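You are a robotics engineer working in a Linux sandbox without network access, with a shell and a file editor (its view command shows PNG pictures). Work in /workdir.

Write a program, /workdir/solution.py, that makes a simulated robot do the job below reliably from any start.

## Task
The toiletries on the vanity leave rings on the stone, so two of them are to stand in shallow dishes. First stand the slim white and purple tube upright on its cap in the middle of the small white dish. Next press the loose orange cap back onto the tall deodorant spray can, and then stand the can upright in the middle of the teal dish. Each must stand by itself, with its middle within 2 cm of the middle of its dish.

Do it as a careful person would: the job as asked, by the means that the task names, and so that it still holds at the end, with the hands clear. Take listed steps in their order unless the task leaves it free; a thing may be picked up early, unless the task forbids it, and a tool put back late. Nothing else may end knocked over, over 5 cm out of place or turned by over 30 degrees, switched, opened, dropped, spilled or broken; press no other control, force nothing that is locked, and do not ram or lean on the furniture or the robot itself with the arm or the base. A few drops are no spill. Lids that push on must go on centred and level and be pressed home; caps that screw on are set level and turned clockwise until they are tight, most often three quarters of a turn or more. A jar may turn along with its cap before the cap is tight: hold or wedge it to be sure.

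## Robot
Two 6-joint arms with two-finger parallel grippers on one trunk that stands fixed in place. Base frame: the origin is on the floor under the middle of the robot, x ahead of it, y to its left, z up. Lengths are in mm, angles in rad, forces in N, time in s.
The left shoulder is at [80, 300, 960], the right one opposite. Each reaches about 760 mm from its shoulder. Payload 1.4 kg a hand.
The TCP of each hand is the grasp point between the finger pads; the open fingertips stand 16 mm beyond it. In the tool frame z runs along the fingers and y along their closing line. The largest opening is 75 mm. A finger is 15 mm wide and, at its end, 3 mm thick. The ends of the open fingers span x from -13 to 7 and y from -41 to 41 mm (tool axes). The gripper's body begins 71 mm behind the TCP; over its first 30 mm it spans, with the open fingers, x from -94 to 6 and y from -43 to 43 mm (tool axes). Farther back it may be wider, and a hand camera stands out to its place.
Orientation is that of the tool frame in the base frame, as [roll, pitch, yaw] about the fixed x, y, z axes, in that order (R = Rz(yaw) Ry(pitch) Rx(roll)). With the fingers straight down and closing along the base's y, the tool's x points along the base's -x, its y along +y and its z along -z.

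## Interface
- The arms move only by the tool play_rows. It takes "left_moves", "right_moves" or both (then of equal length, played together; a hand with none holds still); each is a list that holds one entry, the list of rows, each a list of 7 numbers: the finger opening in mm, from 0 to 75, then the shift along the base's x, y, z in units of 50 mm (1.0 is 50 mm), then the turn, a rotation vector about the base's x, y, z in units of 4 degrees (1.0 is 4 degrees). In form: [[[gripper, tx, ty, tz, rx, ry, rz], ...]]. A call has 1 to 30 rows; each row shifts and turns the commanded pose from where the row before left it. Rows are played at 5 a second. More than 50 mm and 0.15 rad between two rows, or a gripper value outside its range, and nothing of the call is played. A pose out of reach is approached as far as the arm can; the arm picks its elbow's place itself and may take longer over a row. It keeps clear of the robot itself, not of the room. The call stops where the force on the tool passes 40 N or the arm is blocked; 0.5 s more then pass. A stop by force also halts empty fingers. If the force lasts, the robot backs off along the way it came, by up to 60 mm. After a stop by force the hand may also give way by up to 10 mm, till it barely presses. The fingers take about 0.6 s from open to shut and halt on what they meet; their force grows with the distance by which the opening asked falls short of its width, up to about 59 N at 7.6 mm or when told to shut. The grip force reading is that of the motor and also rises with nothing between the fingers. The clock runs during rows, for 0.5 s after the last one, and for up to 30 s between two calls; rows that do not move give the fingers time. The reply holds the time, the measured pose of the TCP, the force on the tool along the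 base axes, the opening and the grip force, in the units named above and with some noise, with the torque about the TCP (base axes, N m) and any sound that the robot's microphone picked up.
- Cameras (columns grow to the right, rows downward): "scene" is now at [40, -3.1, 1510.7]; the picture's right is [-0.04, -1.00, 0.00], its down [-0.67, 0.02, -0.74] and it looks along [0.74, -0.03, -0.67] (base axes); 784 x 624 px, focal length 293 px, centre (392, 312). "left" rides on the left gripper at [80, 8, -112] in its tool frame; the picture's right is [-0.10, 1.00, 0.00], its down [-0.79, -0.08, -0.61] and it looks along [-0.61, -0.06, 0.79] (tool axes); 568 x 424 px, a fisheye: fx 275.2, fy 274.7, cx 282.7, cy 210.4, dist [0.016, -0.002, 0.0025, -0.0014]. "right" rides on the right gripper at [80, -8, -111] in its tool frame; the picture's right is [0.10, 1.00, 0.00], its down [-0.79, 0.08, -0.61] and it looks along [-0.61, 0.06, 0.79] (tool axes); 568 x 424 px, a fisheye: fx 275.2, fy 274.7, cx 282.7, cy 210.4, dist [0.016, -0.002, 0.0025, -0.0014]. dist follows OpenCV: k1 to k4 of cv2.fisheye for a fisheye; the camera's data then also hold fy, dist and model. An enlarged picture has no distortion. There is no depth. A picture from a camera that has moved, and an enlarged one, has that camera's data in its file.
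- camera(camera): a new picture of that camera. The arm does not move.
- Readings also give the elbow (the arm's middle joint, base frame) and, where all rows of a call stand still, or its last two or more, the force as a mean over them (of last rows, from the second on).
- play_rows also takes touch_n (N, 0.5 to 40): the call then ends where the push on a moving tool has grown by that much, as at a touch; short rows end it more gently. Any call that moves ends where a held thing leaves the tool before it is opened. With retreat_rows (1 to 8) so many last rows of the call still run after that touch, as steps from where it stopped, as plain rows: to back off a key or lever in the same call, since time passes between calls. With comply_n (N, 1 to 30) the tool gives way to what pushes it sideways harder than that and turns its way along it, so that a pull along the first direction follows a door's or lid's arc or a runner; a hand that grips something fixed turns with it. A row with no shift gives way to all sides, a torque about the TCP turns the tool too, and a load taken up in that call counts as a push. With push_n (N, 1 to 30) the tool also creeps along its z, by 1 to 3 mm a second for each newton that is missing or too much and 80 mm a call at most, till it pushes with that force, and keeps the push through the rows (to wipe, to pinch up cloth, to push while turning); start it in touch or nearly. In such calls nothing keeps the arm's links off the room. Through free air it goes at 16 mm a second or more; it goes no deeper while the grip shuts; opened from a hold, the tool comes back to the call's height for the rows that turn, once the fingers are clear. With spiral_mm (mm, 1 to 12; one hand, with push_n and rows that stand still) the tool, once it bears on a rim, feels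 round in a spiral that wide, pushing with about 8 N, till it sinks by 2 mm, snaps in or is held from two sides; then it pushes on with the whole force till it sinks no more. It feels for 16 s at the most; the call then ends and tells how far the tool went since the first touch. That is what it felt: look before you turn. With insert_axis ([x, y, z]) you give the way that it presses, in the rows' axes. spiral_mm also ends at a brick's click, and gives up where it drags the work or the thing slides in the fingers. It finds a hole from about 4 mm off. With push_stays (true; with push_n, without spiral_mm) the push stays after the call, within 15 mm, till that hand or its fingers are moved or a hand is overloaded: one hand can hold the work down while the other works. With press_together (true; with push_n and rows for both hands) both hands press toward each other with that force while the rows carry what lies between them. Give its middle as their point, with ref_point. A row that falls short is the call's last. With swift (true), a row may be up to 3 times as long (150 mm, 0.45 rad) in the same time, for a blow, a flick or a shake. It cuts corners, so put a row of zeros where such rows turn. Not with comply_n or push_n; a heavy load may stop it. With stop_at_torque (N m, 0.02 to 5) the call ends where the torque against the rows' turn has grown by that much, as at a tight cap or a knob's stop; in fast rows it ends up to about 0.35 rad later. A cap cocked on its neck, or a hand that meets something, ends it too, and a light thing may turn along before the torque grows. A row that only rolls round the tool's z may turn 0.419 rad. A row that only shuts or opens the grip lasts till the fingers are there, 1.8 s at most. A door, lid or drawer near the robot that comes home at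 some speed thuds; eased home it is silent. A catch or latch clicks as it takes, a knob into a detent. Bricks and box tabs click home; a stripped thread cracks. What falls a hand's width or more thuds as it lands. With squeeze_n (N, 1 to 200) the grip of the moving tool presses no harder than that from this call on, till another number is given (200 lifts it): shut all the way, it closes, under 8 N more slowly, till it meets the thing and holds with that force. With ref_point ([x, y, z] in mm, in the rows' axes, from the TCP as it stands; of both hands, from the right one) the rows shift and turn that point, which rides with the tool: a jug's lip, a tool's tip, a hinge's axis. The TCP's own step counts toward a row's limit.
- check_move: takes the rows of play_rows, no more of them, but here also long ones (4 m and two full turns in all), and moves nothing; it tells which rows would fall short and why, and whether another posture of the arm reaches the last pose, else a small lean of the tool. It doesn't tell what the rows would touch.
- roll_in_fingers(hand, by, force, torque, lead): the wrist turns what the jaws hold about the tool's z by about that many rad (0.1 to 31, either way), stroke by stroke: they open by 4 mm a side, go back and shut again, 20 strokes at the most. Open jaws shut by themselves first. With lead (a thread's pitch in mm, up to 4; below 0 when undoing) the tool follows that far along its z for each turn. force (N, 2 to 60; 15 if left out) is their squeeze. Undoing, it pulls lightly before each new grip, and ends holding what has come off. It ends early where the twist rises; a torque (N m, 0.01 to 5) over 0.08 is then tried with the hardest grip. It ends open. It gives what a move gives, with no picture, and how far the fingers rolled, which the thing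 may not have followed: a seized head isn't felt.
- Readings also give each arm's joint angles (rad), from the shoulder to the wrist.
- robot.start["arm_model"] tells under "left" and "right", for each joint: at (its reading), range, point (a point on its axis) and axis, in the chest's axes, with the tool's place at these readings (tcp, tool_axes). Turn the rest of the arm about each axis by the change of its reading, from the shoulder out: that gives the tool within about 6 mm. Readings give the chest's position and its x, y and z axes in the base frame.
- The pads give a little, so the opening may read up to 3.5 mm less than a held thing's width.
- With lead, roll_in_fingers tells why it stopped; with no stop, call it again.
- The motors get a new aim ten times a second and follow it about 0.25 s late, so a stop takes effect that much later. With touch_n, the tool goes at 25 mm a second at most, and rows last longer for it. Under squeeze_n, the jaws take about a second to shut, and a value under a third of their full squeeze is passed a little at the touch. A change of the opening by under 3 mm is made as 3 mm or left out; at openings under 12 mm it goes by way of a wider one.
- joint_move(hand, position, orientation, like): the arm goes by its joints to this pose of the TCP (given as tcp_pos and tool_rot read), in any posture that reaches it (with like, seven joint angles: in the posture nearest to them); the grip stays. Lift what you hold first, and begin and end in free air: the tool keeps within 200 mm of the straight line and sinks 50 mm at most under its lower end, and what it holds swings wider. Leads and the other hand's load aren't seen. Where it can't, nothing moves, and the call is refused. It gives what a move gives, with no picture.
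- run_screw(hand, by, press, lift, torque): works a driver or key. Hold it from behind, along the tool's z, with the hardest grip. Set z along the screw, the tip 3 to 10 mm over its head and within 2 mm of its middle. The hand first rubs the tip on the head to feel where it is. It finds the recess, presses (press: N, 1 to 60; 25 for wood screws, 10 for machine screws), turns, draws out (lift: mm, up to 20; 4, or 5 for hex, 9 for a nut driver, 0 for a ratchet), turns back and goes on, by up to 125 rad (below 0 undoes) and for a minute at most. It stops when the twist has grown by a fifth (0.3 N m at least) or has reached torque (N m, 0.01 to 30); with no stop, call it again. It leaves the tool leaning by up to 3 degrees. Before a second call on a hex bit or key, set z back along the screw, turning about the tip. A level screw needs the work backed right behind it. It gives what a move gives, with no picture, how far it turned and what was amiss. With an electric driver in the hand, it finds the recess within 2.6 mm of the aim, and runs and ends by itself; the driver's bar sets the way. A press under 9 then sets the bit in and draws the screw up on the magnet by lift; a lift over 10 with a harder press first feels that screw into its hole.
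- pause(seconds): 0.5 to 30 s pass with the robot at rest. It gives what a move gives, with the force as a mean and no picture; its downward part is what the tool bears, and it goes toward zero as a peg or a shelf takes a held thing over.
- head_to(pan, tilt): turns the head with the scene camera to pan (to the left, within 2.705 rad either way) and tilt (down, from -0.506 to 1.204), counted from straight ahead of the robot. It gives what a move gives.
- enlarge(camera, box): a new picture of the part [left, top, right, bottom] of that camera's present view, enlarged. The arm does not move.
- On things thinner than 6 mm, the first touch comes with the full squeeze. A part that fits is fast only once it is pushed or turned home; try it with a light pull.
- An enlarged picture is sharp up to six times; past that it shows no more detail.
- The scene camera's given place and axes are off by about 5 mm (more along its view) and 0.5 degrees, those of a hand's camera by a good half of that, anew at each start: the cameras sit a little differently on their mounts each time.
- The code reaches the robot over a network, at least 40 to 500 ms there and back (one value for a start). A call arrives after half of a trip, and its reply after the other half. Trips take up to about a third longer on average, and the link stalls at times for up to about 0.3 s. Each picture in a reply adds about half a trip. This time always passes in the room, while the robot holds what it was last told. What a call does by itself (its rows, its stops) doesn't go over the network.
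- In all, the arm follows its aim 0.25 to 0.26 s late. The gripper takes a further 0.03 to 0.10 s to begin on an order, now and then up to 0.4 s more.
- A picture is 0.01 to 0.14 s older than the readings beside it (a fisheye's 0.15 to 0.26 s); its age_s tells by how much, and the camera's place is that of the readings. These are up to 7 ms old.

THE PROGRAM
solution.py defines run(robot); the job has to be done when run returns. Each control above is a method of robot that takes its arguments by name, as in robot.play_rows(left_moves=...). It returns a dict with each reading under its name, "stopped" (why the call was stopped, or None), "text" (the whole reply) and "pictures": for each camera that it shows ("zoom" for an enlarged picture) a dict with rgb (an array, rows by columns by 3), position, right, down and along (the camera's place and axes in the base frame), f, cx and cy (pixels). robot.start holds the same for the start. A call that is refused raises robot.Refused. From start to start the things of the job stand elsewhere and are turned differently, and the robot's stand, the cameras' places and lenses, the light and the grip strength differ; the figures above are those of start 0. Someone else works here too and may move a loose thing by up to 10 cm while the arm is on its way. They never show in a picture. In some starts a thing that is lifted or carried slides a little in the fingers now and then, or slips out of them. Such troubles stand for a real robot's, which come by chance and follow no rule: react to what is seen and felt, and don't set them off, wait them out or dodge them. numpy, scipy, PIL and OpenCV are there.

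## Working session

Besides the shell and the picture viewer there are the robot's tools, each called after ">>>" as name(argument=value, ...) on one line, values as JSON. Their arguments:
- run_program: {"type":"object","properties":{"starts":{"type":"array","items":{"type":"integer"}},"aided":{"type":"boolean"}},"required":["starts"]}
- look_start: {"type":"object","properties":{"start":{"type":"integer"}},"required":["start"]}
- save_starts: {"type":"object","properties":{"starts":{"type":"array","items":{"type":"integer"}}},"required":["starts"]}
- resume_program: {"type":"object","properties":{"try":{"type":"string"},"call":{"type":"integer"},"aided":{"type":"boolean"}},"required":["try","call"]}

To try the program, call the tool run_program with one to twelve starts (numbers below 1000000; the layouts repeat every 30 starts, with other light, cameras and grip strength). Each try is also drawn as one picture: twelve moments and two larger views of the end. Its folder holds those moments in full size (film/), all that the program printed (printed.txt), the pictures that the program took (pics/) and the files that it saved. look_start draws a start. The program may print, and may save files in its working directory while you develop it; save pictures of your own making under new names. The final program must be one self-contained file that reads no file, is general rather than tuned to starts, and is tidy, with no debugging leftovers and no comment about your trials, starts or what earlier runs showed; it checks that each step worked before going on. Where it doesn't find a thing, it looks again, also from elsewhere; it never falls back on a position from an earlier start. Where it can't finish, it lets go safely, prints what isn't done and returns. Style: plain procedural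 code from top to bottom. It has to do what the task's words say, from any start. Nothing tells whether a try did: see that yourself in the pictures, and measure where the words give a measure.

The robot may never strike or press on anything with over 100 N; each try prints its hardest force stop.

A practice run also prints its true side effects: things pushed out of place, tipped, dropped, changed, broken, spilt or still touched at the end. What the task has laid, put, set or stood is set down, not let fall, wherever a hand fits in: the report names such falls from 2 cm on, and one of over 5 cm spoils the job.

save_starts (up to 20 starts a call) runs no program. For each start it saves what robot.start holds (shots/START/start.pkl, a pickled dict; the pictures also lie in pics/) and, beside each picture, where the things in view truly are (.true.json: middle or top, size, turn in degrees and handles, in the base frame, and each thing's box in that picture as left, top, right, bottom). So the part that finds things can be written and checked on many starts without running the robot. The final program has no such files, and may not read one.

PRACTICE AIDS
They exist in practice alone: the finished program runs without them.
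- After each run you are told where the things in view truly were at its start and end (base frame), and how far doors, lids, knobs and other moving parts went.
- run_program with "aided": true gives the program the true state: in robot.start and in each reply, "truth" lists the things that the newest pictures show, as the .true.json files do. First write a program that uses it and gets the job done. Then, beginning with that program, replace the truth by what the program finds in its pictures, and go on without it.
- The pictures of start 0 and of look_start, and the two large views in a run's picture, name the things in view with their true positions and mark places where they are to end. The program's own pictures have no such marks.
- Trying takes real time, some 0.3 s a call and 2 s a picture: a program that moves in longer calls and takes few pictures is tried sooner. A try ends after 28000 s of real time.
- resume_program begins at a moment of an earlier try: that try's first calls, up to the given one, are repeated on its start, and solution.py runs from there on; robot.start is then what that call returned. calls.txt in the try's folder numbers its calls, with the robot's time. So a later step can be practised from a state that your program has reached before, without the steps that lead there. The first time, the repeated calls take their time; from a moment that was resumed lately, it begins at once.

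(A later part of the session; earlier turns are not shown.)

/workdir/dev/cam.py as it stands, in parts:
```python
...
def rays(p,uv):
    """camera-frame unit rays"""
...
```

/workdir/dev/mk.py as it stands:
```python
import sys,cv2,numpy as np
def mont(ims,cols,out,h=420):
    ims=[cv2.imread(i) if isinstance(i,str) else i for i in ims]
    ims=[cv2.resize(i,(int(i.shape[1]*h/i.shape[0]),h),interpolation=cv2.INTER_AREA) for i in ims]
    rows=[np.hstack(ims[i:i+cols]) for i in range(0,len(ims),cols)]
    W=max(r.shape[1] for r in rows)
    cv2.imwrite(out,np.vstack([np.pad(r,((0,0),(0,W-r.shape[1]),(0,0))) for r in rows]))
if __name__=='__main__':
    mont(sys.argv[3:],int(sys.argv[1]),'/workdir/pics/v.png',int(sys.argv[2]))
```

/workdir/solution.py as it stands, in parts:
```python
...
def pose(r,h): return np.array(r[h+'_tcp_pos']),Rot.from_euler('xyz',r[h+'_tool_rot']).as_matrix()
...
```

View /workdir/pics/v.png

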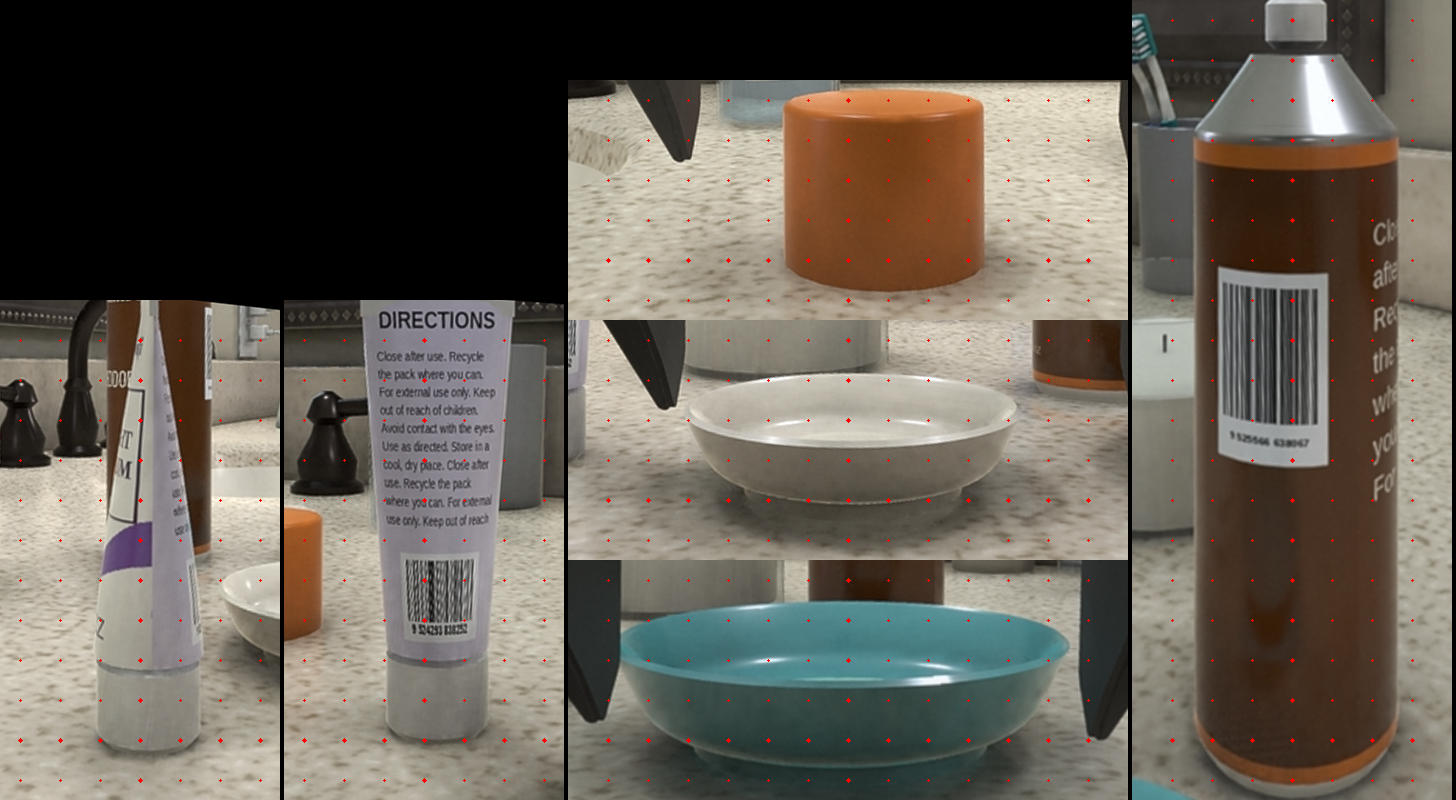

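```bash
cd /workdir/dev; cat > p1_geom.py <<'E'
import cv2
import numpy as np
from scipy.spatial.transform import Rotation

UP = np.array([0.0, 0.0, 1.0])
COUNTER = 895.0


def turn(vector):
    """Rotation matrix of a rotation vector."""
    return Rotation.from_rotvec(vector).as_matrix()


def turn_between(start, end):
    """Rotation vector (base axes) that takes one orientation to another."""
    return Rotation.from_matrix(end @ start.T).as_rotvec()


def unit(vectors):
    return vectors / (np.linalg.norm(vectors, axis=-1, keepdims=True) + 1e-12)


def grid(*axes):
    return np.stack(np.meshgrid(*axes, indexing="ij"), -1).reshape(-1, len(axes))


def tool_axes(pitch, yaw):
    """Tool frame with level jaws, the fingers pitched down and yawed (degrees)."""
    pitch, yaw = np.radians([pitch, yaw])
    along = np.array([np.cos(pitch) * np.cos(yaw), np.cos(pitch) * np.sin(yaw), -np.sin(pitch)])
    across = np.array([-np.sin(yaw), np.cos(yaw), 0.0])
    return np.column_stack([np.cross(across, along), across, along])


def rings(sections):
    """Points on a stack of ellipses, each given as (half width, half depth, height)."""
    angle = np.linspace(0, 2 * np.pi, 48, endpoint=False)
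    return np.concatenate([np.column_stack([a * np.cos(angle), b * np.sin(angle), 0 * angle + z])
                           for a, b, z in sections])


def lathe(*profile):
    return rings([(r, r, z) for r, z in profile])


TUBE_SECTIONS = np.array([(11.5, 11.5, 0), (12.7, 12.7, 1.5), (13.3, 13.3, 21), (15.6, 10.8, 50),
                          (17.8, 6.4, 80), (19.3, 1.6, 103), (19.5, 1.0, 110)])
SHAPES = {
    "tube": rings(TUBE_SECTIONS),
    "cap": lathe((24, 0), (24, 37.5), (22.5, 39)),
    "can": lathe((23.5, 0), (25, 3), (25, 149), (11, 169)),
    "white dish": lathe((31, 5), (37.5, 11), (41.5, 19.5), (41, 21)),
    "teal dish": lathe((41, 5), (49.5, 13), (54.5, 25.5), (54, 27)),
}


# ---------------------------------------------------------------- cameras

def make_view(picture):
    """A picture with its camera's pose as a place and a matrix of axes."""
    u, _, v = np.linalg.svd(np.column_stack([picture["right"], picture["down"], picture["along"]]))
    return dict(picture, place=np.array(picture["position"], float), axes=u @ v)


def to_pixels(view, rays):
    """Pixels of directions given in the camera's own axes."""
    if "dist" in view:
        radius = np.hypot(rays[..., 0], rays[..., 1]) + 1e-9
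        angle = np.arctan2(radius, rays[..., 2])
        scale = angle * np.polyval([*view["dist"][::-1], 1], np.minimum(angle, 1.3) ** 2) / radius
    else:
        scale = 1 / np.maximum(rays[..., 2], 1e-3)
    return np.stack([view["cx"] + view["f"] * scale * rays[..., 0],
                     view["cy"] + view.get("fy", view["f"]) * scale * rays[..., 1]], -1)


def project(view, points):
    return to_pixels(view, (points - view["place"]) @ view["axes"])


def in_picture(view, pixels):
    height, width = view["rgb"].shape[:2]
    inside = ((pixels > 3) & (pixels < [width - 4, height - 4])).all(-1)
    if "dist" in view:
        inside &= np.linalg.norm(pixels - [view["cx"], view["cy"]], axis=-1) < 1.05 * view["f"]
    return inside


def sample(image, pixels):
    """Image values at an array of sub-pixel places."""
    flat = pixels.reshape(-1, 2).astype(np.float32)
    padded = np.pad(flat, ((0, -len(flat) % 1024), (0, 0))).reshape(-1, 1024, 2)
    values = cv2.remap(image, padded, None, cv2.INTER_LINEAR, borderMode=cv2.BORDER_REPLICATE)
    return values.reshape(-1, *image.shape[2:])[:len(flat)].reshape(pixels.shape[:-1] + image.shape[2:])


def straight_edges(view):
    """End directions (camera axes) of the straight edges in a picture."""
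    grey = cv2.cvtColor(view["rgb"], cv2.COLOR_RGB2GRAY)
    found = []
    for pan in (-0.5, 0.5):
        facing, focal, centre = turn([0, pan, 0]), max(300.0, view["f"]), np.array([200, 290])
        columns, rows = np.meshgrid(np.arange(-200, 200), np.arange(-290, 290))
        flat = sample(grey, to_pixels(view, np.stack([columns, rows, 0 * rows + focal], -1) @ facing.T))
        lines = cv2.createLineSegmentDetector().detect(flat)[0]
        if lines is not None:
            ends = np.insert(lines.reshape(-1, 2, 2) - centre, 2, focal, axis=2) @ facing.T
            found.append(unit(ends[in_picture(view, to_pixels(view, ends)).all(1)]))
    return np.concatenate(found) if found else np.zeros((0, 2, 3))


def straighten(view, search):
    """Turn the camera's axes, by up to `search` degrees, till the room's edges run true."""
    ends = straight_edges(view)
    if "dist" in view:
        right, down = np.moveaxis(to_pixels(view, ends.mean(1)) - [view["cx"], view["cy"]], 1, 0) / view["f"]
        on_gripper = (down > -0.2) & (np.abs(right) < np.minimum(0.75, 0.52 + down))
        ends = ends[~on_gripper]
    normals = np.cross(ends[:, 0], ends[:, 1])
    lengths = np.linalg.norm(normals, axis=1)
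    normals, lengths = unit(normals[lengths > 0.05]), lengths[lengths > 0.05]
    if len(normals) < 15:
        return False
    steps = np.radians(np.linspace(-search, search, 2 * int(search / 1.2) + 1))
    trials = turn(grid(steps, steps, steps)) @ view["axes"]
    misses = np.abs(trials @ normals.T).min(1)
    axes = trials[(np.exp(-0.5 * (misses / 0.02) ** 2) @ np.minimum(lengths, 0.3)).argmax()]
    for spread in (0.02, 0.012, 0.008, 0.006, 0.006, 0.006):
        seen = normals @ axes.T
        nearest = np.eye(3)[np.abs(seen).argmin(1)]
        miss, slope = (seen * nearest).sum(1), np.cross(seen, nearest)
        sigma = spread * np.maximum(1, 0.15 / lengths)
        weighted = slope.T * np.exp(-0.5 * (miss / sigma / 1.5) ** 2) / sigma ** 2
        information = weighted @ slope + 50 * np.eye(3)
        axes = turn(-np.linalg.solve(information, weighted @ miss)) @ axes
    if np.linalg.eigvalsh(information)[0] < np.radians(0.6) ** -2:
        return False
    view["axes"] = axes
    return True


E
cat > p3_motion.py <<'E'
# ---------------------------------------------------------------- arms

def read_pose(world, side):
    """The tool's pose as the motors report it."""
    reply = world["reply"]
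    return np.array(reply[side + "_tcp_pos"]), Rotation.from_euler("xyz", reply[side + "_tool_rot"]).as_matrix()


def true_pose(world, side):
    """The tool's pose, corrected by what its camera last saw."""
    place, axes = read_pose(world, side)
    return place + world[side]["shift"], axes @ world[side]["twist"]


def play(world, side, aims, step=20.0, rest=2, **options):
    """Lead the commanded pose through some aims; returns why it was stopped, if it was."""
    hand, rows = world[side], []
    for place, axes in aims:
        shift, spin = place - hand["aim"][0], turn_between(hand["aim"][1], axes)
        count = int(max(1, np.ceil(np.linalg.norm(shift) / step), np.ceil(np.linalg.norm(spin) * 300 / step)))
        rows += [[hand["opening"], *(shift / count / 50), *(np.degrees(spin) / count / 4)]] * count
        hand["aim"] = place, axes
    rows += [[hand["opening"], 0, 0, 0, 0, 0, 0]] * rest
    for first in range(0, len(rows), 30):
        moves = [[[float(value) for value in row] for row in rows[first:first + 30]]]
        world["reply"] = world["robot"].play_rows(**{side + "_moves": moves}, **options)
        if world["reply"]["stopped"]:
            hand["aim"] = read_pose(world, side)
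            return world["reply"]["stopped"]
    return None


def move(world, side, poses, step=20.0):
    """Move the tool through true poses."""
    hand = world[side]
    return play(world, side, [(np.array(place) - hand["shift"], axes @ hand["twist"].T) for place, axes in poses], step)


def settle(world, side, place, axes, within=1.5, tries=4):
    """Nudge the command till the soft joints have really brought the tool to a pose."""
    hand = world[side]
    for _ in range(tries):
        now, now_axes = true_pose(world, side)
        shift, spin = place - now, turn_between(now_axes, axes)
        if np.linalg.norm(shift) < within and np.linalg.norm(spin) < 0.012 * within:
            break
        if play(world, side, [(hand["aim"][0] + 0.9 * shift, turn(0.7 * spin) @ hand["aim"][1])], 10.0):
            break


def set_opening(world, side, opening, **options):
    world[side]["opening"] = opening
    play(world, side, [], rest=5, **options)
    return world["reply"][side + "_finger_gap"]


E
cat > dbg.py <<'E'

# ---- dev only
import pickle as _pk, time as _tm
_LOG=[]
class _Spy:
    def __init__(s,r): s._r=r; s.start=r.start; s.Refused=r.Refused; s.n=0
    def __getattr__(s,k):
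        f=getattr(s._r,k)
        def g(**a):
            r=f(**a); s.n+=1; _LOG.append((k,a,r)); return r
        return g
def note(tag,**k): _LOG.append(('note',tag,k))
_run=run
def run(robot):
    _LOG.append(('start',{},robot.start))
    try: _run(_Spy(robot))
    finally: _pk.dump(_LOG,open('log.pkl','wb'))
E
cat > e4.py <<'E'
NAMES={'night serum':'tube','shell dish':'white dish','deodorant spray':'can','ring dish':'teal dish','deodorant cap':'cap','jar candle':'candle'}
def truth(r):
    return {NAMES[t['name']]:dict(t,foot=np.array([*t['centre'][:2],t['foot_top_z'][0]])) for t in r['truth'] if t['name'] in NAMES}
def hand_look(world,side,tag):
    r=world['robot'].camera(camera=side); v=make_view(r['pictures'][side]); hand=world[side]
    P,R=read_pose(world,side); mount=R.T@v['axes']
    v['axes']=R@hand['twist']@mount
    if straighten(v,9 if not hand.get('seen') else 2.5):
        hand['twist']=R.T@v['axes']@mount.T; hand['seen']=1
    note(tag,side=side)
    return truth(r)
def overview(world,tag):
    v=make_view(world['robot'].camera(camera='scene')['pictures']['scene'])
    px=project(v,grid([370,850],[-400,400],[COUNTER]))
    lo,hi=px.min(0),px.max(0)
    r=world['robot'].enlarge(camera='scene',box=[int(max(0,lo[0])),int(max(0,lo[1])),int(min(783,hi[0])),int(min(623,hi[1]))])
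    note(tag)
    return truth(r)
def run(robot):
    world={'robot':robot,'reply':robot.start}
    for side,s in (('left',1),('right',-1)):
        world[side]=dict(aim=read_pose(world,side),shift=np.zeros(3),twist=np.eye(3),opening=75)
        p,R=read_pose(world,side)
        move(world,side,[(p+[-20,0,115],R),([300,s*400,1090],tool_axes(45,s*10))],35)
    robot.head_to(pan=0,tilt=0.8)
    T=overview(world,'survey')
    T0=T
    hand_look(world,'left','park'); hand_look(world,'right','park')
    def approach(side,name,pitch,h,hover):
        s=1 if side=='left' else -1
        f=T[name]['foot']; yaw=np.degrees(np.arctan2(f[1]-s*300,f[0]-60)); R=tool_axes(pitch,yaw)
        back=np.array([np.cos(np.radians(yaw)),np.sin(np.radians(yaw)),0])
        move(world,side,[(f+UP*hover-back*70,R)],35)
        T.update(hand_look(world,side,'far '+name))
        if np.linalg.norm(T[name]['foot']-f)>5:
            print('moved far',name,T[name]['foot']-f); return approach(side,name,pitch,h,hover)
        move(world,side,[(f+UP*(h+45)-back*45,R)])
        T.update(hand_look(world,side,'near '+name))
        if np.linalg.norm(T[name]['foot']-f)>5:
            print('moved near',name,T[name]['foot']-f); move(world,side,[(f+UP*hover-back*70,R)],35); return approach(side,name,pitch,h,hover)
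        move(world,side,[(f+UP*h,R)]); settle(world,side,f+UP*h,R)
        T.update(hand_look(world,side,'at '+name))
        if np.linalg.norm(T[name]['foot']-f)>5: print('moved at',name,T[name]['foot']-f)
        return f+UP*h,R
    p,R=approach('left','tube',42,48,160)
    gap=set_opening(world,'left',0,squeeze_n=8); gap=set_opening(world,'left',0)
    t=hand_look(world,'left','held tube')['tube']; print('tube gap',gap,t['tilt'],t['centre'],t['yaw']-T['tube']['yaw'],end=' | ')
    st=move(world,'left',[(p+UP*40,R)],10)
    t=hand_look(world,'left','lifted tube')['tube']; print(st,t['tilt'],t['centre'],end=' | ')
    f=T['white dish']['foot']; R2=tool_axes(42,np.degrees(np.arctan2(f[1]-300,f[0]-60)))
    st=move(world,'left',[(f+UP*88,R2)],15)
    T.update(hand_look(world,'left','over dish')); t=T['tube']; print(st,t['tilt'],t['foot']-T['white dish']['foot'],end=' | ')
    overview(world,'over dish scene')
    st=move(world,'left',[(f+UP*56,R2)],8)
    t=hand_look(world,'left','down')['tube']; print(st,t['tilt'],t['foot']-f,end=' | ')
    set_opening(world,'left',75)
    move(world,'left',[(f+UP*110-R2[:,2]*60,R2),([300,400,1090],tool_axes(45,10))],25)
    T.update(overview(world,'placed')); t=T['tube']; print(t['tilt'],t['foot']-f)
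    for n in T:
        if n!='tube' and n in T0 and np.linalg.norm(T[n]['foot']-truth(robot.start).get(n,T[n])['foot'])>5: print('other moved',n)
E
cat p1_geom.py p3_motion.py e4.py dbg.py > ../solution.py
```

```text
(no output)
```

>>> run_program(starts=[1,2,9], aided=true)

```text
start 1: the program ran to its end; ended at 38 s after 29 calls; force stops 0; side effects: none; picture: runs/007_start1/film.png
truly, at the start (base frame, mm): night serum middle [523.0, 114.0, 950.0], turned 9.0 degrees; shell dish middle [470.0, 20.0, 906.0], turned 0.0 degrees; deodorant spray middle [582.0, -192.0, 986.0], turned -114.0 degrees; ring dish middle [480.0, -110.0, 908.0], turned 0.0 degrees; deodorant cap middle [550.0, 210.0, 914.0], turned 0.0 degrees; top vanity drawer middle [593.0, -9.0, 765.0], slid to 0.0 (shut 0.0, open 390.0); jar candle middle [660.0, 48.0, 932.0], turned 0.0 degrees
truly, at the end (base frame, mm): night serum middle [468.0, 22.0, 957.0], turned -4.0 degrees; shell dish middle [470.0, 20.0, 906.0], turned 0.0 degrees; deodorant spray middle [582.0, -192.0, 986.0], turned -114.0 degrees; ring dish middle [480.0, -110.0, 908.0], turned 0.0 degrees; deodorant cap middle [550.0, 210.0, 914.0], turned 0.0 degrees
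truly, parts that move: top vanity drawer slides from 0 (shut) to 390 (open) mm: 0 at the start, 0 to 0 on the way, 0 at the end; hand soap pump slides from 0 (shut) to 14 (open) mm: -0 at the start, -0 to -0 on the way, -0 at the end; rose hand wash pump slides from 0 (shut) to 14 (open) mm: -0 at the start, -0 to -0 on the way, -0 at the end; middle vanity drawer slides from 0 (shut) to 390 (open) mm: 0 at the start, 0 to 0 on the way, 0 at the end
tube gap 24.2 0 [523.0, 115.0, 950.0] -1.0 | None 2 [519.0, 116.0, 974.0] | None 2 [-3.  5. 29.] | None 1 [-1.  2.  9.] | 0 [-2.  2.  7.]

start 2: the program ran to its end; ended at 40 s after 29 calls; force stops 0; side effects: none; picture: runs/007_start2/film.png
truly, at the start (base frame, mm): night serum middle [438.0, 100.0, 950.0], turned 31.0 degrees; shell dish middle [470.0, 20.0, 906.0], turned 0.0 degrees; deodorant spray middle [633.0, -154.0, 986.0], turned -136.0 degrees; ring dish middle [480.0, -110.0, 908.0], turned 0.0 degrees; deodorant cap middle [550.0, 210.0, 914.0], turned 0.0 degrees; dental tape lid middle [564.0, -8.0, 748.0], turned to -0.0 degrees (shut 0.0, open 120.0); top vanity drawer middle [593.0, -9.0, 765.0], slid to 0.0 (shut 0.0, open 390.0); jar candle middle [660.0, 48.0, 932.0], turned 0.0 degrees
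truly, at the end (base frame, mm): night serum middle [471.0, 29.0, 957.0], turned 26.0 degrees; shell dish middle [470.0, 20.0, 906.0], turned 0.0 degrees; deodorant spray middle [633.0, -154.0, 986.0], turned -136.0 degrees; ring dish middle [480.0, -110.0, 908.0], turned 0.0 degrees; deodorant cap middle [550.0, 210.0, 914.0], turned 0.0 degrees
truly, parts that move: dental tape lid turns from 0 (shut) to 120 (open) degrees: -0 at the start, -0 to -0 on the way, -0 at the end; top vanity drawer slides from 0 (shut) to 390 (open) mm: 0 at the start, 0 to 0 on the way, 0 at the end; hand soap pump slides from 0 (shut) to 14 (open) mm: -0 at the start, -0 to -0 on the way, -0 at the end; middle vanity drawer slides from 0 (shut) to 390 (open) mm: 0 at the start, 0 to 0 on the way, 0 at the end; rose hand wash pump slides from 0 (shut) to 14 (open) mm: -0 at the start, -0 to -0 on the way, -0 at the end
tube gap 27.1 0 [440.0, 104.0, 950.0] 1.0 | None 2 [435.0, 106.0, 978.0] | None 1 [-1. 11. 36.] | None 0 [1. 9. 9.] | 0 [1. 9. 7.]

start 9: the program ran to its end; ended at 47 s after 32 calls; force stops 0; side effects: none; picture: runs/007_start9/film.png
truly, at the start (base frame, mm): night serum middle [487.0, 247.0, 950.0], turned -70.0 degrees; shell dish middle [520.0, 20.0, 906.0], turned 0.0 degrees; deodorant spray middle [649.0, -95.0, 986.0], turned -73.0 degrees; ring dish middle [530.0, -110.0, 908.0], turned 0.0 degrees; deodorant cap middle [600.0, 210.0, 914.0], turned 0.0 degrees; dental tape middle [614.0, -8.0, 739.0], turned 177.0 degrees; top vanity drawer middle [643.0, -9.0, 765.0], slid to 0.0 (shut 0.0, open 390.0)
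truly, at the end (base frame, mm): night serum middle [521.0, 19.0, 957.0], turned -93.0 degrees; shell dish middle [520.0, 20.0, 906.0], turned 0.0 degrees; deodorant spray middle [649.0, -95.0, 986.0], turned -73.0 degrees; ring dish middle [530.0, -110.0, 908.0], turned 0.0 degrees; deodorant cap middle [600.0, 210.0, 914.0], turned 0.0 degrees
truly, parts that move: top vanity drawer slides from 0 (shut) to 390 (open) mm: 0 at the start, 0 to 0 on the way, 0 at the end; hand soap pump slides from 0 (shut) to 14 (open) mm: -0 at the start, -0 to -0 on the way, -0 at the end; dental tape lid turns from 0 (shut) to 120 (open) degrees: -0 at the start, -0 to -0 on the way, -0 at the end; rose hand wash pump slides from 0 (shut) to 14 (open) mm: -0 at the start, -0 to -0 on the way, -0 at the end
tube gap 28.5 0 [487.0, 248.0, 950.0] 1.0 | None 1 [484.0, 247.0, 981.0] | None 0 [ 1.  2. 40.] | None 0 [ 1. -1. 13.] | 0 [ 1. -1.  7.]
```

```bash
cd /workdir/dev; sed -n '1,/^def run/p' e4.py | head -n -1 > ecommon.py; cat > e5.py <<'E'
def run(robot):
    world={'robot':robot,'reply':robot.start}
    for side,s in (('left',1),('right',-1)):
        world[side]=dict(aim=read_pose(world,side),shift=np.zeros(3),twist=np.eye(3),opening=75)
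        p,R=read_pose(world,side)
        move(world,side,[(p+[-20,0,115],R),([300,s*400,1090],tool_axes(45,s*10))],35)
    robot.head_to(pan=0,tilt=0.8)
    T=overview(world,'survey')
    hand_look(world,'left','park'); hand_look(world,'right','park')
    def pick(side,name,R,h,sq):
        f=T[name]['foot']
        move(world,side,[(f+UP*(h+70)-R[:,2]*40,R)],30); hand_look(world,side,'near '+name)
        move(world,side,[(f+UP*h,R)],12); settle(world,side,f+UP*h,R); hand_look(world,side,'at '+name)
        set_opening(world,side,0,squeeze_n=sq); g=set_opening(world,side,0)
        t=hand_look(world,side,'held '+name)[name]; print(name,'gap',g,world['reply'][side+'_grasp_force'],t['foot']-f,t['tilt'])
        return f+UP*h
    R=tool_axes(40,-15); p=pick('left','cap',R,25,10)
    f=T['white dish']['foot']+[-20,115,0]
    move(world,'left',[(p+UP*20,R),(f+UP*45,R),(f+UP*23,R)],12); set_opening(world,'left',75)
    move(world,'left',[(f+UP*110-R[:,2]*60,R),([300,400,1090],tool_axes(45,10))],25)
    T=overview(world,'relay')
    R=tool_axes(40,35); p=pick('right','cap',R,25,25)
    c=T['can']['foot']; R2=tool_axes(40,12)
    move(world,'right',[(p+UP*205,R),(c+UP*225,R2)],20); settle(world,'right',c+UP*225,R2)
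    robot.enlarge(camera='right',box=[172,60,392,280]); t=hand_look(world,'right','over can')
    d=t['can']['foot']-t['cap']['foot']+[2.5,0,0]*np.array(0); print('off',d,t['cap']['tilt'],t['cap']['yaw'],t['cap']['size'])
    d[2]=0; p=c+UP*200+d
    move(world,'right',[(p,R2)],8); settle(world,'right',p,R2,1.0)
    for i in range(22):
        a=world['right']['aim']; st=play(world,'right',[(a[0]-UP*3,a[1])])
        r=world['reply']; t=truth(r); now,Rn=true_pose(world,'right')
        note('press',aim=world['right']['aim'])
        print(i,st,np.round(now-p,1),np.degrees(turn_between(R2,Rn)).round(1),r['right_wrist_force'],'cap',t['cap']['foot']-c,t['cap']['tilt'],'can',t['can']['foot']-c,t['can']['tilt'],[l for l in r['text'].split('\n') if 'sound' in l or 'click' in l])
        if i in(4,8,12): robot.enlarge(camera='right',box=[172,60,392,280])
        if r['right_wrist_force'][2]>32 or st or 'click' in r['text']: break
    print(r['text'][-300:],[k for k in r if 'left' not in k and 'right' not in k])
    robot.enlarge(camera='right',box=[172,60,392,280])
    set_opening(world,'right',75)
    p,R=true_pose(world,'right')
    move(world,'right',[(p+UP*50-R[:,2]*30,R)],10)
    robot.enlarge(camera='right',box=[172,40,392,260])
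    t=overview(world,'end'); print(t['cap'],t['can'])
E
cat p1_geom.py p3_motion.py ecommon.py e5.py dbg.py > ../solution.py
```

```text
(no output)
```

>>> run_program(starts=[5], aided=true)

```text
start 5: the program ran to its end; ended at 130 s after 79 calls; force stops 0; side effects: deodorant spray tipped; picture: runs/008_start5/film.png
truly, at the start (base frame, mm): night serum middle [567.0, 80.0, 950.0], turned 133.0 degrees; shell dish middle [470.0, 20.0, 906.0], turned 0.0 degrees; deodorant spray middle [453.0, -217.0, 986.0], turned 46.0 degrees; ring dish middle [480.0, -110.0, 908.0], turned 0.0 degrees; deodorant cap middle [550.0, 210.0, 914.0], turned 0.0 degrees; top vanity drawer middle [593.0, -9.0, 765.0], slid to 0.0 (shut 0.0, open 390.0); jar candle middle [660.0, 48.0, 932.0], turned 0.0 degrees
truly, at the end (base frame, mm): night serum middle [567.0, 80.0, 950.0], turned 133.0 degrees; shell dish middle [470.0, 20.0, 906.0], turned 0.0 degrees; ring dish middle [480.0, -110.0, 908.0], turned 0.0 degrees; jar candle middle [660.0, 48.0, 932.0], turned 0.0 degrees; top vanity drawer middle [593.0, -9.0, 765.0], slid to 0.0 (shut 0.0, open 390.0); deodorant cap middle [644.0, -193.0, 914.0], turned -146.0 degrees; hand soap pump middle [756.0, 250.0, 1074.0], slid to -0.0 (shut 0.0, open 14.0); hand soap middle [762.0, 255.0, 971.0], turned -50.0 degrees; rose hand wash pump middle [784.0, -179.0, 1074.0], slid to -0.0 (shut 0.0, open 14.0); powder brush middle [871.0, -51.0, 984.0], turned -111.0 degrees; rose hand wash middle [790.0, -175.0, 971.0], turned -60.0 degrees
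truly, parts that move: top vanity drawer slides from 0 (shut) to 390 (open) mm: 0 at the start, 0 to 0 on the way, 0 at the end; hand soap pump slides from 0 (shut) to 14 (open) mm: -0 at the start, -0 to -0 on the way, -0 at the end; left sink cold tap turns from 0 (shut) to 80 (open) degrees: 0 at the start, 0 to 0 on the way, 0 at the end; middle vanity drawer slides from 0 (shut) to 390 (open) mm: 0 at the start, 0 to 0 on the way, 0 at the end; rose hand wash pump slides from 0 (shut) to 14 (open) mm: -0 at the start, -0 to -0 on the way, -0 at the end; right sink hot tap turns from 0 (shut) to 80 (open) degrees: 0 at the start, 0 to 0 on the way, 0 at the end
.5 -3.2  0.3] [2.1, 0.6, 4.0] cap [  8.   0. 146.] 87 can [  5. -24.  -3.] 15 []
7 None [ 7.   1.4 -2.6] [ 0.7 -3.8  0.3] [3.3, 0.7, 5.0] cap [  9.   0. 146.] 86 can [  6. -24.  -2.] 15 []
8 None [ 8.9  1.7 -2.7] [ 0.8 -4.5  0.2] [3.1, 0.5, 4.6] cap [ 11.   1. 146.] 86 can [  7. -24.  -2.] 15 []
9 None [10.8  1.7 -2.8] [ 0.9 -5.2  0.3] [3.7, 1.1, 5.7] cap [ 14.   1. 146.] 86 can [  9. -24.  -2.] 15 []
10 None [11.8  2.4 -3.1] [ 1.  -5.8  0.4] [2.9, 0.0, 5.0] cap [ 15.   1. 146.] 86 can [  9. -24.  -2.] 16 []
11 None [13.3  2.4 -3.2] [ 1.1 -6.5  0.3] [4.0, 0.2, 5.7] cap [ 17.   1. 146.] 86 can [ 11. -23.  -2.] 16 []
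12 None [15.2  2.8 -3.6] [ 1.1 -7.1  0.3] [2.9, -0.4, 6.4] cap [ 19.   2. 146.] 86 can [ 12. -23.  -2.] 16 []
13 None [16.8  2.9 -3.8] [ 1.3 -7.9  0.3] [3.6, 0.5, 6.7] cap [ 20.   2. 146.] 86 can [ 13. -23.  -2.] 16 []
14 None [17.2  2.7 -3.9] [ 1.3 -8.3  0.3] [4.4, 1.2, 5.7] cap [ 21.   2. 146.] 86 can [ 14. -23.  -2.] 17 []
15 None [18.6  2.7 -4.2] [ 1.4 -8.9  0.2] [3.0, 0.5, 7.1] cap [ 23.   2. 146.] 86 can [ 15. -23.  -2.] 17 []
16 None [20.   2.8 -4.3] [ 1.5 -9.5  0.3] [3.0, -0.2, 6.9] cap [ 24.   2. 146.] 86 can [ 16. -23.  -1.] 17 []
17 None [21.5  3.  -4.8] [  1.6 -10.1   0.2] [3.0, 0.3, 6.7] cap [ 26.   3. 146.] 85 can [ 17. -23.  -1.] 17 []
18 None [23.5  3.1 -5.1] [  1.7 -10.7   0.2] [2.4, 0.3, 6.9] cap [ 28.   3. 145.] 85 can [ 18. -23.  -1.] 18 []
19 None [24.9  3.7 -5.5] [  1.7 -11.2   0.2] [4.1, 0.1, 8.0] cap [ 30.   3. 145.] 85 can [ 20. -23.  -1.] 18 []
20 None [26.7  3.8 -6.1] [  1.9 -12.    0.2] [2.4, 0.6, 7.5] cap [ 32.   3. 145.] 85 can [ 21. -23.   0.] 19 []
21 None [28.3  4.4 -6. ] [  1.9 -12.5   0.2] [3.5, 0.3, 7.1] cap [ 34.   3. 145.] 85 can [ 22. -23.   0.] 19 []
oint angles: [0.154, -0.003, 0.0, 1.707, 0.415, 1.511, -0.145]
right_elbow: [79.1, -297.1, 1223.9]
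right joints allow a turn about the tool's z of: [2.269, -1.92]
chest position: [-0.2, 0.0, 959.9]
chest axes: [[1.0, 0.0, 0.0001], [0.0, 1.0, 0.0], [-0.0001, 0.0, 1.0]]
head pan, tilt: [-0.002, 0.801] ['stopped', 'text', 'time_s', 'chest position', 'chest axes', 'head pan, tilt', 'truth', 'pictures']
{'name': 'deodorant cap', 'centre': [644.0, -193.0, 914.0], 'size': [53.0, 48.0, 39.0], 'yaw': -146.0, 'tilt': 0, 'foot_top_z': [895.0, 934.0], 'foot': array([ 644., -193.,  895.])} {'name': 'deodorant spray', 'centre': [464.0, -332.0, 920.0], 'size': [50.0, 50.0, 182.0], 'yaw': -155.0, 'tilt': 90, 'foot_top_z': [889.0, 951.0], 'foot': array([ 464., -332.,  889.])}
```

```bash
cd /workdir; head -12 runs/008_start5/printed.txt | cut -c1-200; cd dev; cat > show.py <<'E'
import sys,pickle,cv2
from mk import mont
L=pickle.load(open(f'../runs/{sys.argv[1]}/log.pkl','rb'))
P=[(i,k,c,p) for i,(k,a,r) in enumerate(L) if k in('camera','enlarge') for c,p in r['pictures'].items()]
if len(sys.argv)<3:
    print([(j,L[i][1].get('camera')[0]+('z' if k=='enlarge' else ''),L[i+1][1] if i+1<len(L) and L[i+1][0]=='note' else '') for j,(i,k,c,p) in enumerate(P)])
else:
    ims=[]
    for j in sys.argv[4:]:
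        i,k,c,p=P[int(j)]; im=p['rgb'][:,:,::-1]
        if L[i][1]['camera']!='scene': im=im[::-1,::-1]
        im=im.copy(); cv2.putText(im,j,(5,25),0,0.8,(0,0,255),2); ims.append(im)
    mont(ims,int(sys.argv[2]),'../pics/v.png',int(sys.argv[3]))
E
python3 show.py 008_start5; python3 show.py 008_start5 3 330 6 11 12 13 14 15
```

```text
cap gap 47.1 6.6 [1. 1. 0.] 0
cap gap 7.8 39.7 [ 1.  1. -8.] 43
off [  25.  -15. -173.] 86 13.0 [53.0, 48.0, 39.0]
0 None [0.9 0.3 2.6] [ 0.2 -0.4  0.3] [4.4, -0.1, 2.9] cap [  2.  -1. 151.] 87 can [  0. -22.  -3.] 13 []
1 None [0.5 0.1 0.2] [ 0.2 -0.4  0.3] [4.1, 0.4, 1.9] cap [  2.  -1. 149.] 87 can [  0. -23.  -3.] 14 []
2 None [ 0.6  0.1 -2.4] [ 0.3 -0.6  0.3] [3.8, 0.3, 3.1] cap [  2.  -1. 146.] 87 can [  0. -24.  -3.] 15 []
3 None [ 1.5  0.5 -2.4] [ 0.4 -1.2  0.3] [3.4, 0.6, 3.9] cap [  3.   0. 146.] 87 can [  1. -24.  -3.] 15 []
4 None [ 3.6  1.2 -2.6] [ 0.3 -2.   0.4] [3.1, -0.1, 2.8] cap [  5.   0. 146.] 87 can [  3. -24.  -3.] 15 []
5 None [ 5.   0.8 -2.5] [ 0.5 -2.6  0.2] [3.5, 0.8, 3.9] cap [  7.   0. 146.] 87 can [  4. -24.  -3.] 15 []
6 None [ 5.6  1.  -2.4] [ 0.5 -3.2  0.3] [2.1, 0.6, 4.0] cap [  8.   0. 146.] 87 can [  5. -24.  -3.] 15 []
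7 None [ 7.   1.4 -2.6] [ 0.7 -3.8  0.3] [3.3, 0.7, 5.0] cap [  9.   0. 146.] 86 can [  6. -24.  -2.] 15 []
8 None [ 8.9  1.7 -2.7] [ 0.8 -4.5  0.2] [3.1, 0.5, 4.6] cap [ 11.   1. 146.] 86 can [  7. -24.  -2.] 15 []
[(0, 's', ''), (1, 'sz', 'survey'), (2, 'l', 'park'), (3, 'r', 'park'), (4, 'l', 'near cap'), (5, 'l', 'at cap'), (6, 'l', 'held cap'), (7, 's', ''), (8, 'sz', 'relay'), (9, 'r', 'near cap'), (10, 'r', 'at cap'), (11, 'r', 'held cap'), (12, 'rz', ''), (13, 'r', 'over can'), (14, 'rz', ''), (15, 'rz', ''), (16, 'rz', ''), (17, 'rz', ''), (18, 'rz', ''), (19, 's', ''), (20, 'sz', 'end')]
```

View /workdir/pics/v.png

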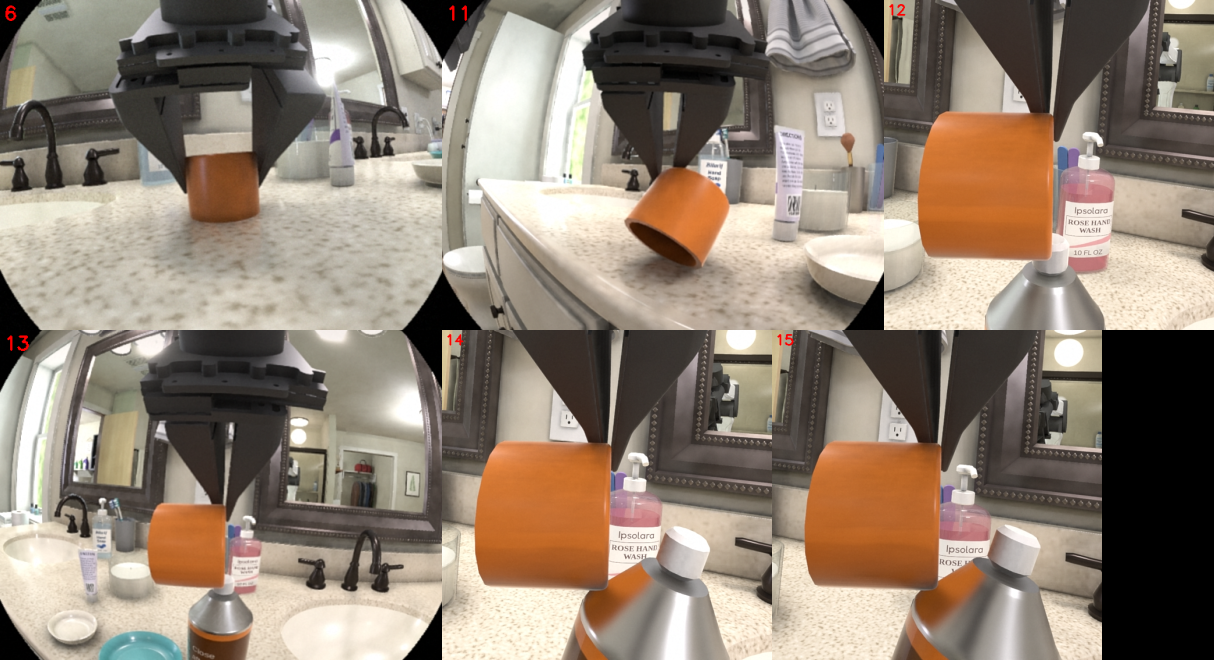

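```bash
cd /workdir/dev; python3 show.py 008_start5 3 330 5 9 10; python3 - <<'E'
import pickle,numpy as np
L=pickle.load(open('../runs/008_start5/log.pkl','rb'))
on=0
for k,a,r in L:
    if k=='note':
        if a=='relay': on=1
        if on: print(a)
        if on and a=='held cap': break
    elif on and k=='play_rows':
        t=[x for x in r['truth'] if x['name']=='deodorant cap'][0]
        print(r['right_tcp_pos'],r['right_wrist_force'],r['right_finger_gap'],r['right_grasp_force'],t['centre'],t['tilt'],r['stopped'],r['time_s'])
E
```

```text
relay
[426.8, 111.4, 1018.1] [-4.0, -4.2, -2.4] 75.0 0.0 [451.0, 133.0, 914.0] 0 None 37.0
near cap
[452.4, 136.8, 939.4] [-0.5, 0.1, 3.4] 75.0 0.1 [451.0, 134.0, 914.0] 0 None 40.1
[457.9, 140.0, 937.0] [-0.5, -0.7, 4.3] 75.0 0.0 [453.0, 133.0, 916.0] 6 None 41.5
[463.7, 135.6, 932.2] [-1.2, -2.4, 3.5] 75.0 0.1 [459.0, 129.0, 921.0] 24 None 42.9
[464.2, 134.5, 930.7] [0.7, -2.8, 5.1] 75.0 0.0 [460.0, 128.0, 922.0] 27 None 44.3
[463.3, 134.4, 929.9] [1.3, -2.8, 6.6] 75.0 0.1 [460.0, 128.0, 922.0] 28 None 45.8
at cap
[464.1, 143.4, 940.8] [3.7, 2.2, 9.1] 7.8 39.5 [452.0, 134.0, 925.0] 43 None 52.4
[464.1, 143.4, 940.8] [4.0, 2.7, 8.9] 7.8 39.7 [452.0, 134.0, 925.0] 43 None 54.0
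held cap
```

View /workdir/pics/v.png

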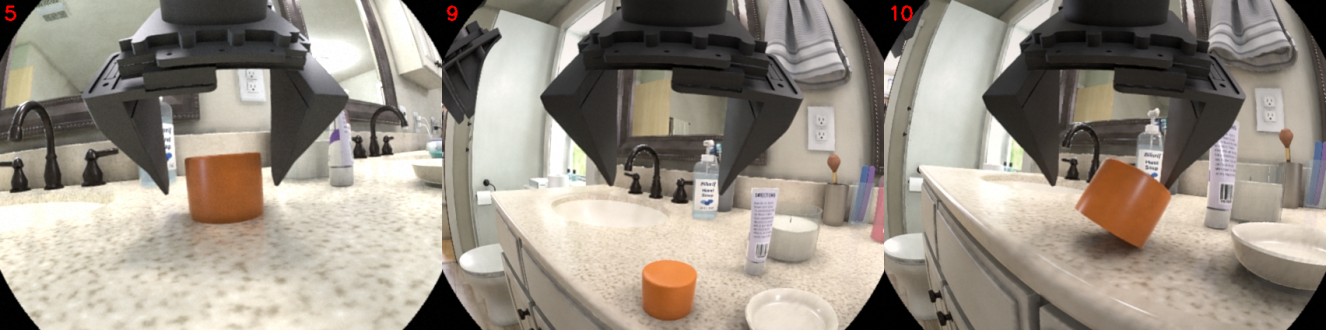

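```bash
cd /workdir/dev; python3 - <<'E'
s=open('p1_geom.py').read()
s=s.replace('''lathe((23.5, 0), (25, 3), (25, 149), (11, 169))''','''lathe((25, 3), (25, 149))''')
open('p1_geom.py','w').write(s)
E
cat > p2_vision.py <<'E'
# ---------------------------------------------------------------- finding things

def colours(view):
    """The picture in units of the stone's colour, so that light and colour cast drop out."""
    if "colours" not in view:
        rgb = view["rgb"].astype(np.float32) + 4
        pixels = project(view, grid(np.arange(400, 800, 15), np.arange(-400, 400, 15), [COUNTER]))
        stone = sample(rgb, pixels[in_picture(view, pixels)]) if in_picture(view, pixels).sum() > 100 else rgb[::8, ::8]
        stone = stone.reshape(-1, 3)
        stone = stone[stone[:, 1] >= np.percentile(stone[:, 1], 50)]
        view["colours"] = rgb / np.median(stone, 0).astype(np.float32)
    return view["colours"]


def ramp(value, low, high):
    return np.clip((value - low) / (high - low), 0, 1)


def likeness(view, name):
    """How much each pixel looks like the surface of a thing, from 0 to 1."""
    if name not in view:
        red, green, blue = np.moveaxis(np.log(cv2.GaussianBlur(colours(view), (0, 0), 0.8)), 2, 0)
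        warm = ramp(red - blue, 0.25, 0.55) * ramp(green - blue, 0.0, 0.15)
        if name == "cap":
            view[name] = warm * ramp(red, -0.85, -0.6) * ramp(red - green, 0.15, 0.3)
        elif name == "can":
            view[name] = warm * ramp(green, -0.45, -0.8)
        elif name == "teal dish":
            view[name] = ramp(np.minimum(green, blue) - red, 0.12, 0.35)
        else:
            light = colours(view)[..., 1]
            grain = cv2.medianBlur(np.abs(cv2.GaussianBlur(light, (0, 0), 0.9) - cv2.GaussianBlur(light, (0, 0), 2)), 5)
            stone = np.median(grain[light > 0.8])
            view[name] = ramp(grain / stone, 1.0, 0.3) * ramp(green, -0.45, -0.2) * ramp(np.abs(red - blue), 0.3, 0.15)
    return view[name]


def outline(view, name, foot, axes, count=120):
    """Points along a thing's outline in a view, in its own axes, and their outward directions."""
    eye, shape = (view["place"] - foot) @ axes, SHAPES[name]
    ahead = unit(shape.mean(0) - eye)
    across = unit(np.cross(ahead, [0.01, 0.02, 1]))
    plane = np.column_stack([across, np.cross(ahead, across)])
    if name == "can":
        radius, half = shape[0, 0], np.arccos(min(0.9, shape[0, 0] / np.hypot(*eye[:2])))
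        arc = np.arctan2(eye[1], eye[0]) + np.linspace(-half, half, 20)
        loop = np.concatenate([np.column_stack([radius * np.cos(a), radius * np.sin(a), 0 * a + z])
                               for a, z in ((arc, shape[0, 2]), (arc[::-1], shape[-1, 2]))])
    else:
        flat = (shape - eye) @ plane / ((shape - eye) @ ahead)[:, None]
        loop = shape[cv2.convexHull((1000 * flat).astype(np.float32), returnPoints=False)[:, 0]]
    loop = np.vstack([loop, loop[:1]])
    flat = (loop - eye) @ plane / ((loop - eye) @ ahead)[:, None]
    sides = np.diff(flat, axis=0)
    run_up = np.concatenate([[0], np.cumsum(np.linalg.norm(sides, axis=1))])
    stations = (np.arange(count) + 0.5) * run_up[-1] / count
    points = np.column_stack([np.interp(stations, run_up, loop[:, k]) for k in range(3)])
    sides = unit(sides[np.searchsorted(run_up, stations) - 1])
    sense = np.sign((flat[:-1, 0] * flat[1:, 1] - flat[:-1, 1] * flat[1:, 0]).sum())
    return points, sense * np.column_stack([sides[:, 1], -sides[:, 0]]) @ plane.T


def match(view, name, feet, axes):
    """How well the thing would explain the picture with its foot at each of some places, up to 1."""
    middle = feet.mean(0)
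    points, outward = outline(view, name, middle, axes, 60)
    pixels = [project(view, feet[:, None] + (points + way * outward) @ axes.T) for way in (-3, 3)]
    seen = in_picture(view, pixels[1])
    inside, outside = (sample(likeness(view, name), where) for where in pixels)
    return ((inside - outside) * seen).sum(1) / np.maximum(seen.sum(1), 36)


def edge_offsets(view, pixels, normals, reach):
    """Distance along each normal to the best colour step within reach, and the step's height."""
    steps = np.arange(-reach - 1.5, reach + 1.6, 0.5)
    tangents = normals[:, ::-1] * [1, -1]
    strips = (pixels[:, None, None] + steps[None, :, None, None] * normals[:, None, None]
              + np.arange(-2, 3)[None, None, :, None] * tangents[:, None, None])
    profile = sample(colours(view), strips).mean(2)
    profile = profile + 2 * (profile - profile.mean(2, keepdims=True))
    change = np.linalg.norm(profile[:, 4:] + profile[:, 3:-1] - profile[:, 1:-3] - profile[:, :-4], axis=2) / 2
    steps = steps[3:-3]
    peaks = (change[:, 1:-1] >= change[:, :-2]) & (change[:, 1:-1] > change[:, 2:])
    best = (np.sqrt(change[:, 1:-1]) * peaks * np.exp(-0.7 * (steps / reach) ** 2)).argmax(1)
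    before, at, after = (change[np.arange(len(best)), best + k] for k in range(3))
    offsets = steps[best] + 0.25 * np.clip((before - after) / (before - 2 * at + after - 1e-9), -1, 1)
    return offsets, at * peaks.any(1)


def refine(views, name, foot, axes, leeway):
    """Fit a thing's outline to the edges. leeway: how far off x, y, z (mm) and the three turns (rad) may be.

    Returns the foot, the axes and the share of the outline that lies on an edge."""
    leeway = np.maximum(leeway, 1e-5)
    moved, share = np.zeros(6), 0.0
    for reach in (6, 5, 4, 3, 2.5, 2, 2):
        normal_matrix, pull, shares = np.diag(leeway ** -2.0), -moved / leeway ** 2, []
        for view in views:
            points, outward = outline(view, name, foot, axes)
            arms, outward = points @ axes.T, outward @ axes.T
            pixels = project(view, foot + arms)
            normals = unit(project(view, foot + arms + outward) - pixels)
            offsets, height = edge_offsets(view, pixels, normals, reach)
            slopes = np.column_stack([((project(view, foot + arms + 0.1 * way) - pixels) * normals).sum(1) / 0.1
                                      for way in np.eye(3)])
            slopes = np.hstack([slopes, np.cross(arms, slopes)])
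            seen = in_picture(view, pixels)
            weights = seen * ramp(height, 0.02, 0.15) / (1 + (offsets / (0.3 * reach)) ** 2) ** 2
            normal_matrix = normal_matrix + (slopes.T * weights) @ slopes
            pull = pull + (slopes.T * weights) @ offsets
            shares.append((seen & (height > 0.05) & (np.abs(offsets) < 1.0)).sum() / max(seen.sum(), 50))
        step = np.linalg.solve(normal_matrix, pull)
        foot, axes, moved, share = foot + step[:3], turn(step[3:]) @ axes, moved + step, min(shares)
    return foot, axes, share


E
cat > lib.py <<'E'
exec(open('/workdir/dev/p1_geom.py').read()+open('/workdir/dev/p2_vision.py').read()+open('/workdir/dev/p3_motion.py').read())
import pickle,time,glob,sys
from mk import mont
np.set_printoptions(precision=1,suppress=True,linewidth=170)
NAMES={'night serum':'tube','shell dish':'white dish','deodorant spray':'can','ring dish':'teal dish','deodorant cap':'cap','jar candle':'candle'}
def truth(r):
    return {NAMES[t['name']]:dict(t,foot=np.array([*t['centre'][:2],t['foot_top_z'][0]])) for t in r['truth'] if t['name'] in NAMES}
def load(run): return pickle.load(open(f'/workdir/runs/{run}/log.pkl','rb'))
def draw(im,view,name,foot,axes,col=(0,255,0),k=1):
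    p,o=outline(view,name,foot,axes,80)
    for q in project(view,foot+p@axes.T): cv2.circle(im,tuple((((q+.5)*k-.5)*16).astype(int)),12,col,-1,cv2.LINE_AA,4)
E
cat > t5.py <<'E'
from lib import *
L=pickle.load(open('../runs/006_start0/log.pkl','rb'))
T=truth(L[0][1]); D=dict(L)
sc=make_view(D['scene']['pictures']['scene']); A0=sc['axes']; print(straighten(sc,1.5),np.degrees(turn_between(A0,sc['axes'])))
ims=[]
inv={v:k for k,v in NAMES.items()}
for n in ('tube','cap','can','white dish','teal dish'):
    v=make_view(D['sz '+inv[n]]['pictures']['zoom']); v['axes']=sc['axes']@A0.T@v['axes']
    R=turn(UP*np.radians(T[n]['yaw']))
    f=T[n]['foot']
    if n!='tube':
        feet=f+grid(np.arange(-14,15,1.5),np.arange(-14,15,1.5),[0]); m=match(v,n,feet,R); f=feet[m.argmax()]; off=f-T[n]['foot']
        print(n,m.max(),off)
    else: f=f+[0,0,0]
    f2,R2,sh=refine([v],n,f,R,np.array([9,9,0,0,0,.2*(n=='tube')]))
    f3,R3,sh3=refine([v],n,f2,R2,np.array([20,20,20,0,0,.2*(n=='tube')]))
    print(n,f2-T[n]['foot'],round(sh,2),f3-T[n]['foot'],round(sh3,2))
    im=v['rgb'].copy(); draw(im,v,n,f2,R2)
    c=project(v,f2+UP*SHAPES[n][:,2].max()/2).astype(int); ims.append(im[max(0,c[1]-200):c[1]+200,c[0]-150:c[0]+150,::-1])
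mont(ims,5,'../pics/v.png',400)
E
python3 t5.py
```

```text
True [0.  0.1 0.2]
tube [ 0.4 -0.2 -0. ] 0.43 [ 1.4  0.1 -0.4] 0.45
cap 1.0 [ -0.5 -11.    0. ]
cap [  0.3 -11.3   0. ] 0.48 [-14.5 -16.9  16. ] 0.97
can 0.3718499501546224 [  1.  -12.5   0. ]
can [  1.5 -12.3  -0. ] 0.38 [  5.7 -12.4  -3.5] 0.3
white dish 0.40822747548421223 [-3.5 -9.5  0. ]
white dish [-2.6 -9.3  0. ] 0.26 [-1.2 -9.6  2.1] 0.92
teal dish 1.0 [ 2.5 -9.5  0. ]
teal dish [ 0.9 -9.1 -0. ] 0.6 [ 3.6 -9.5 -3.6] 0.66
```

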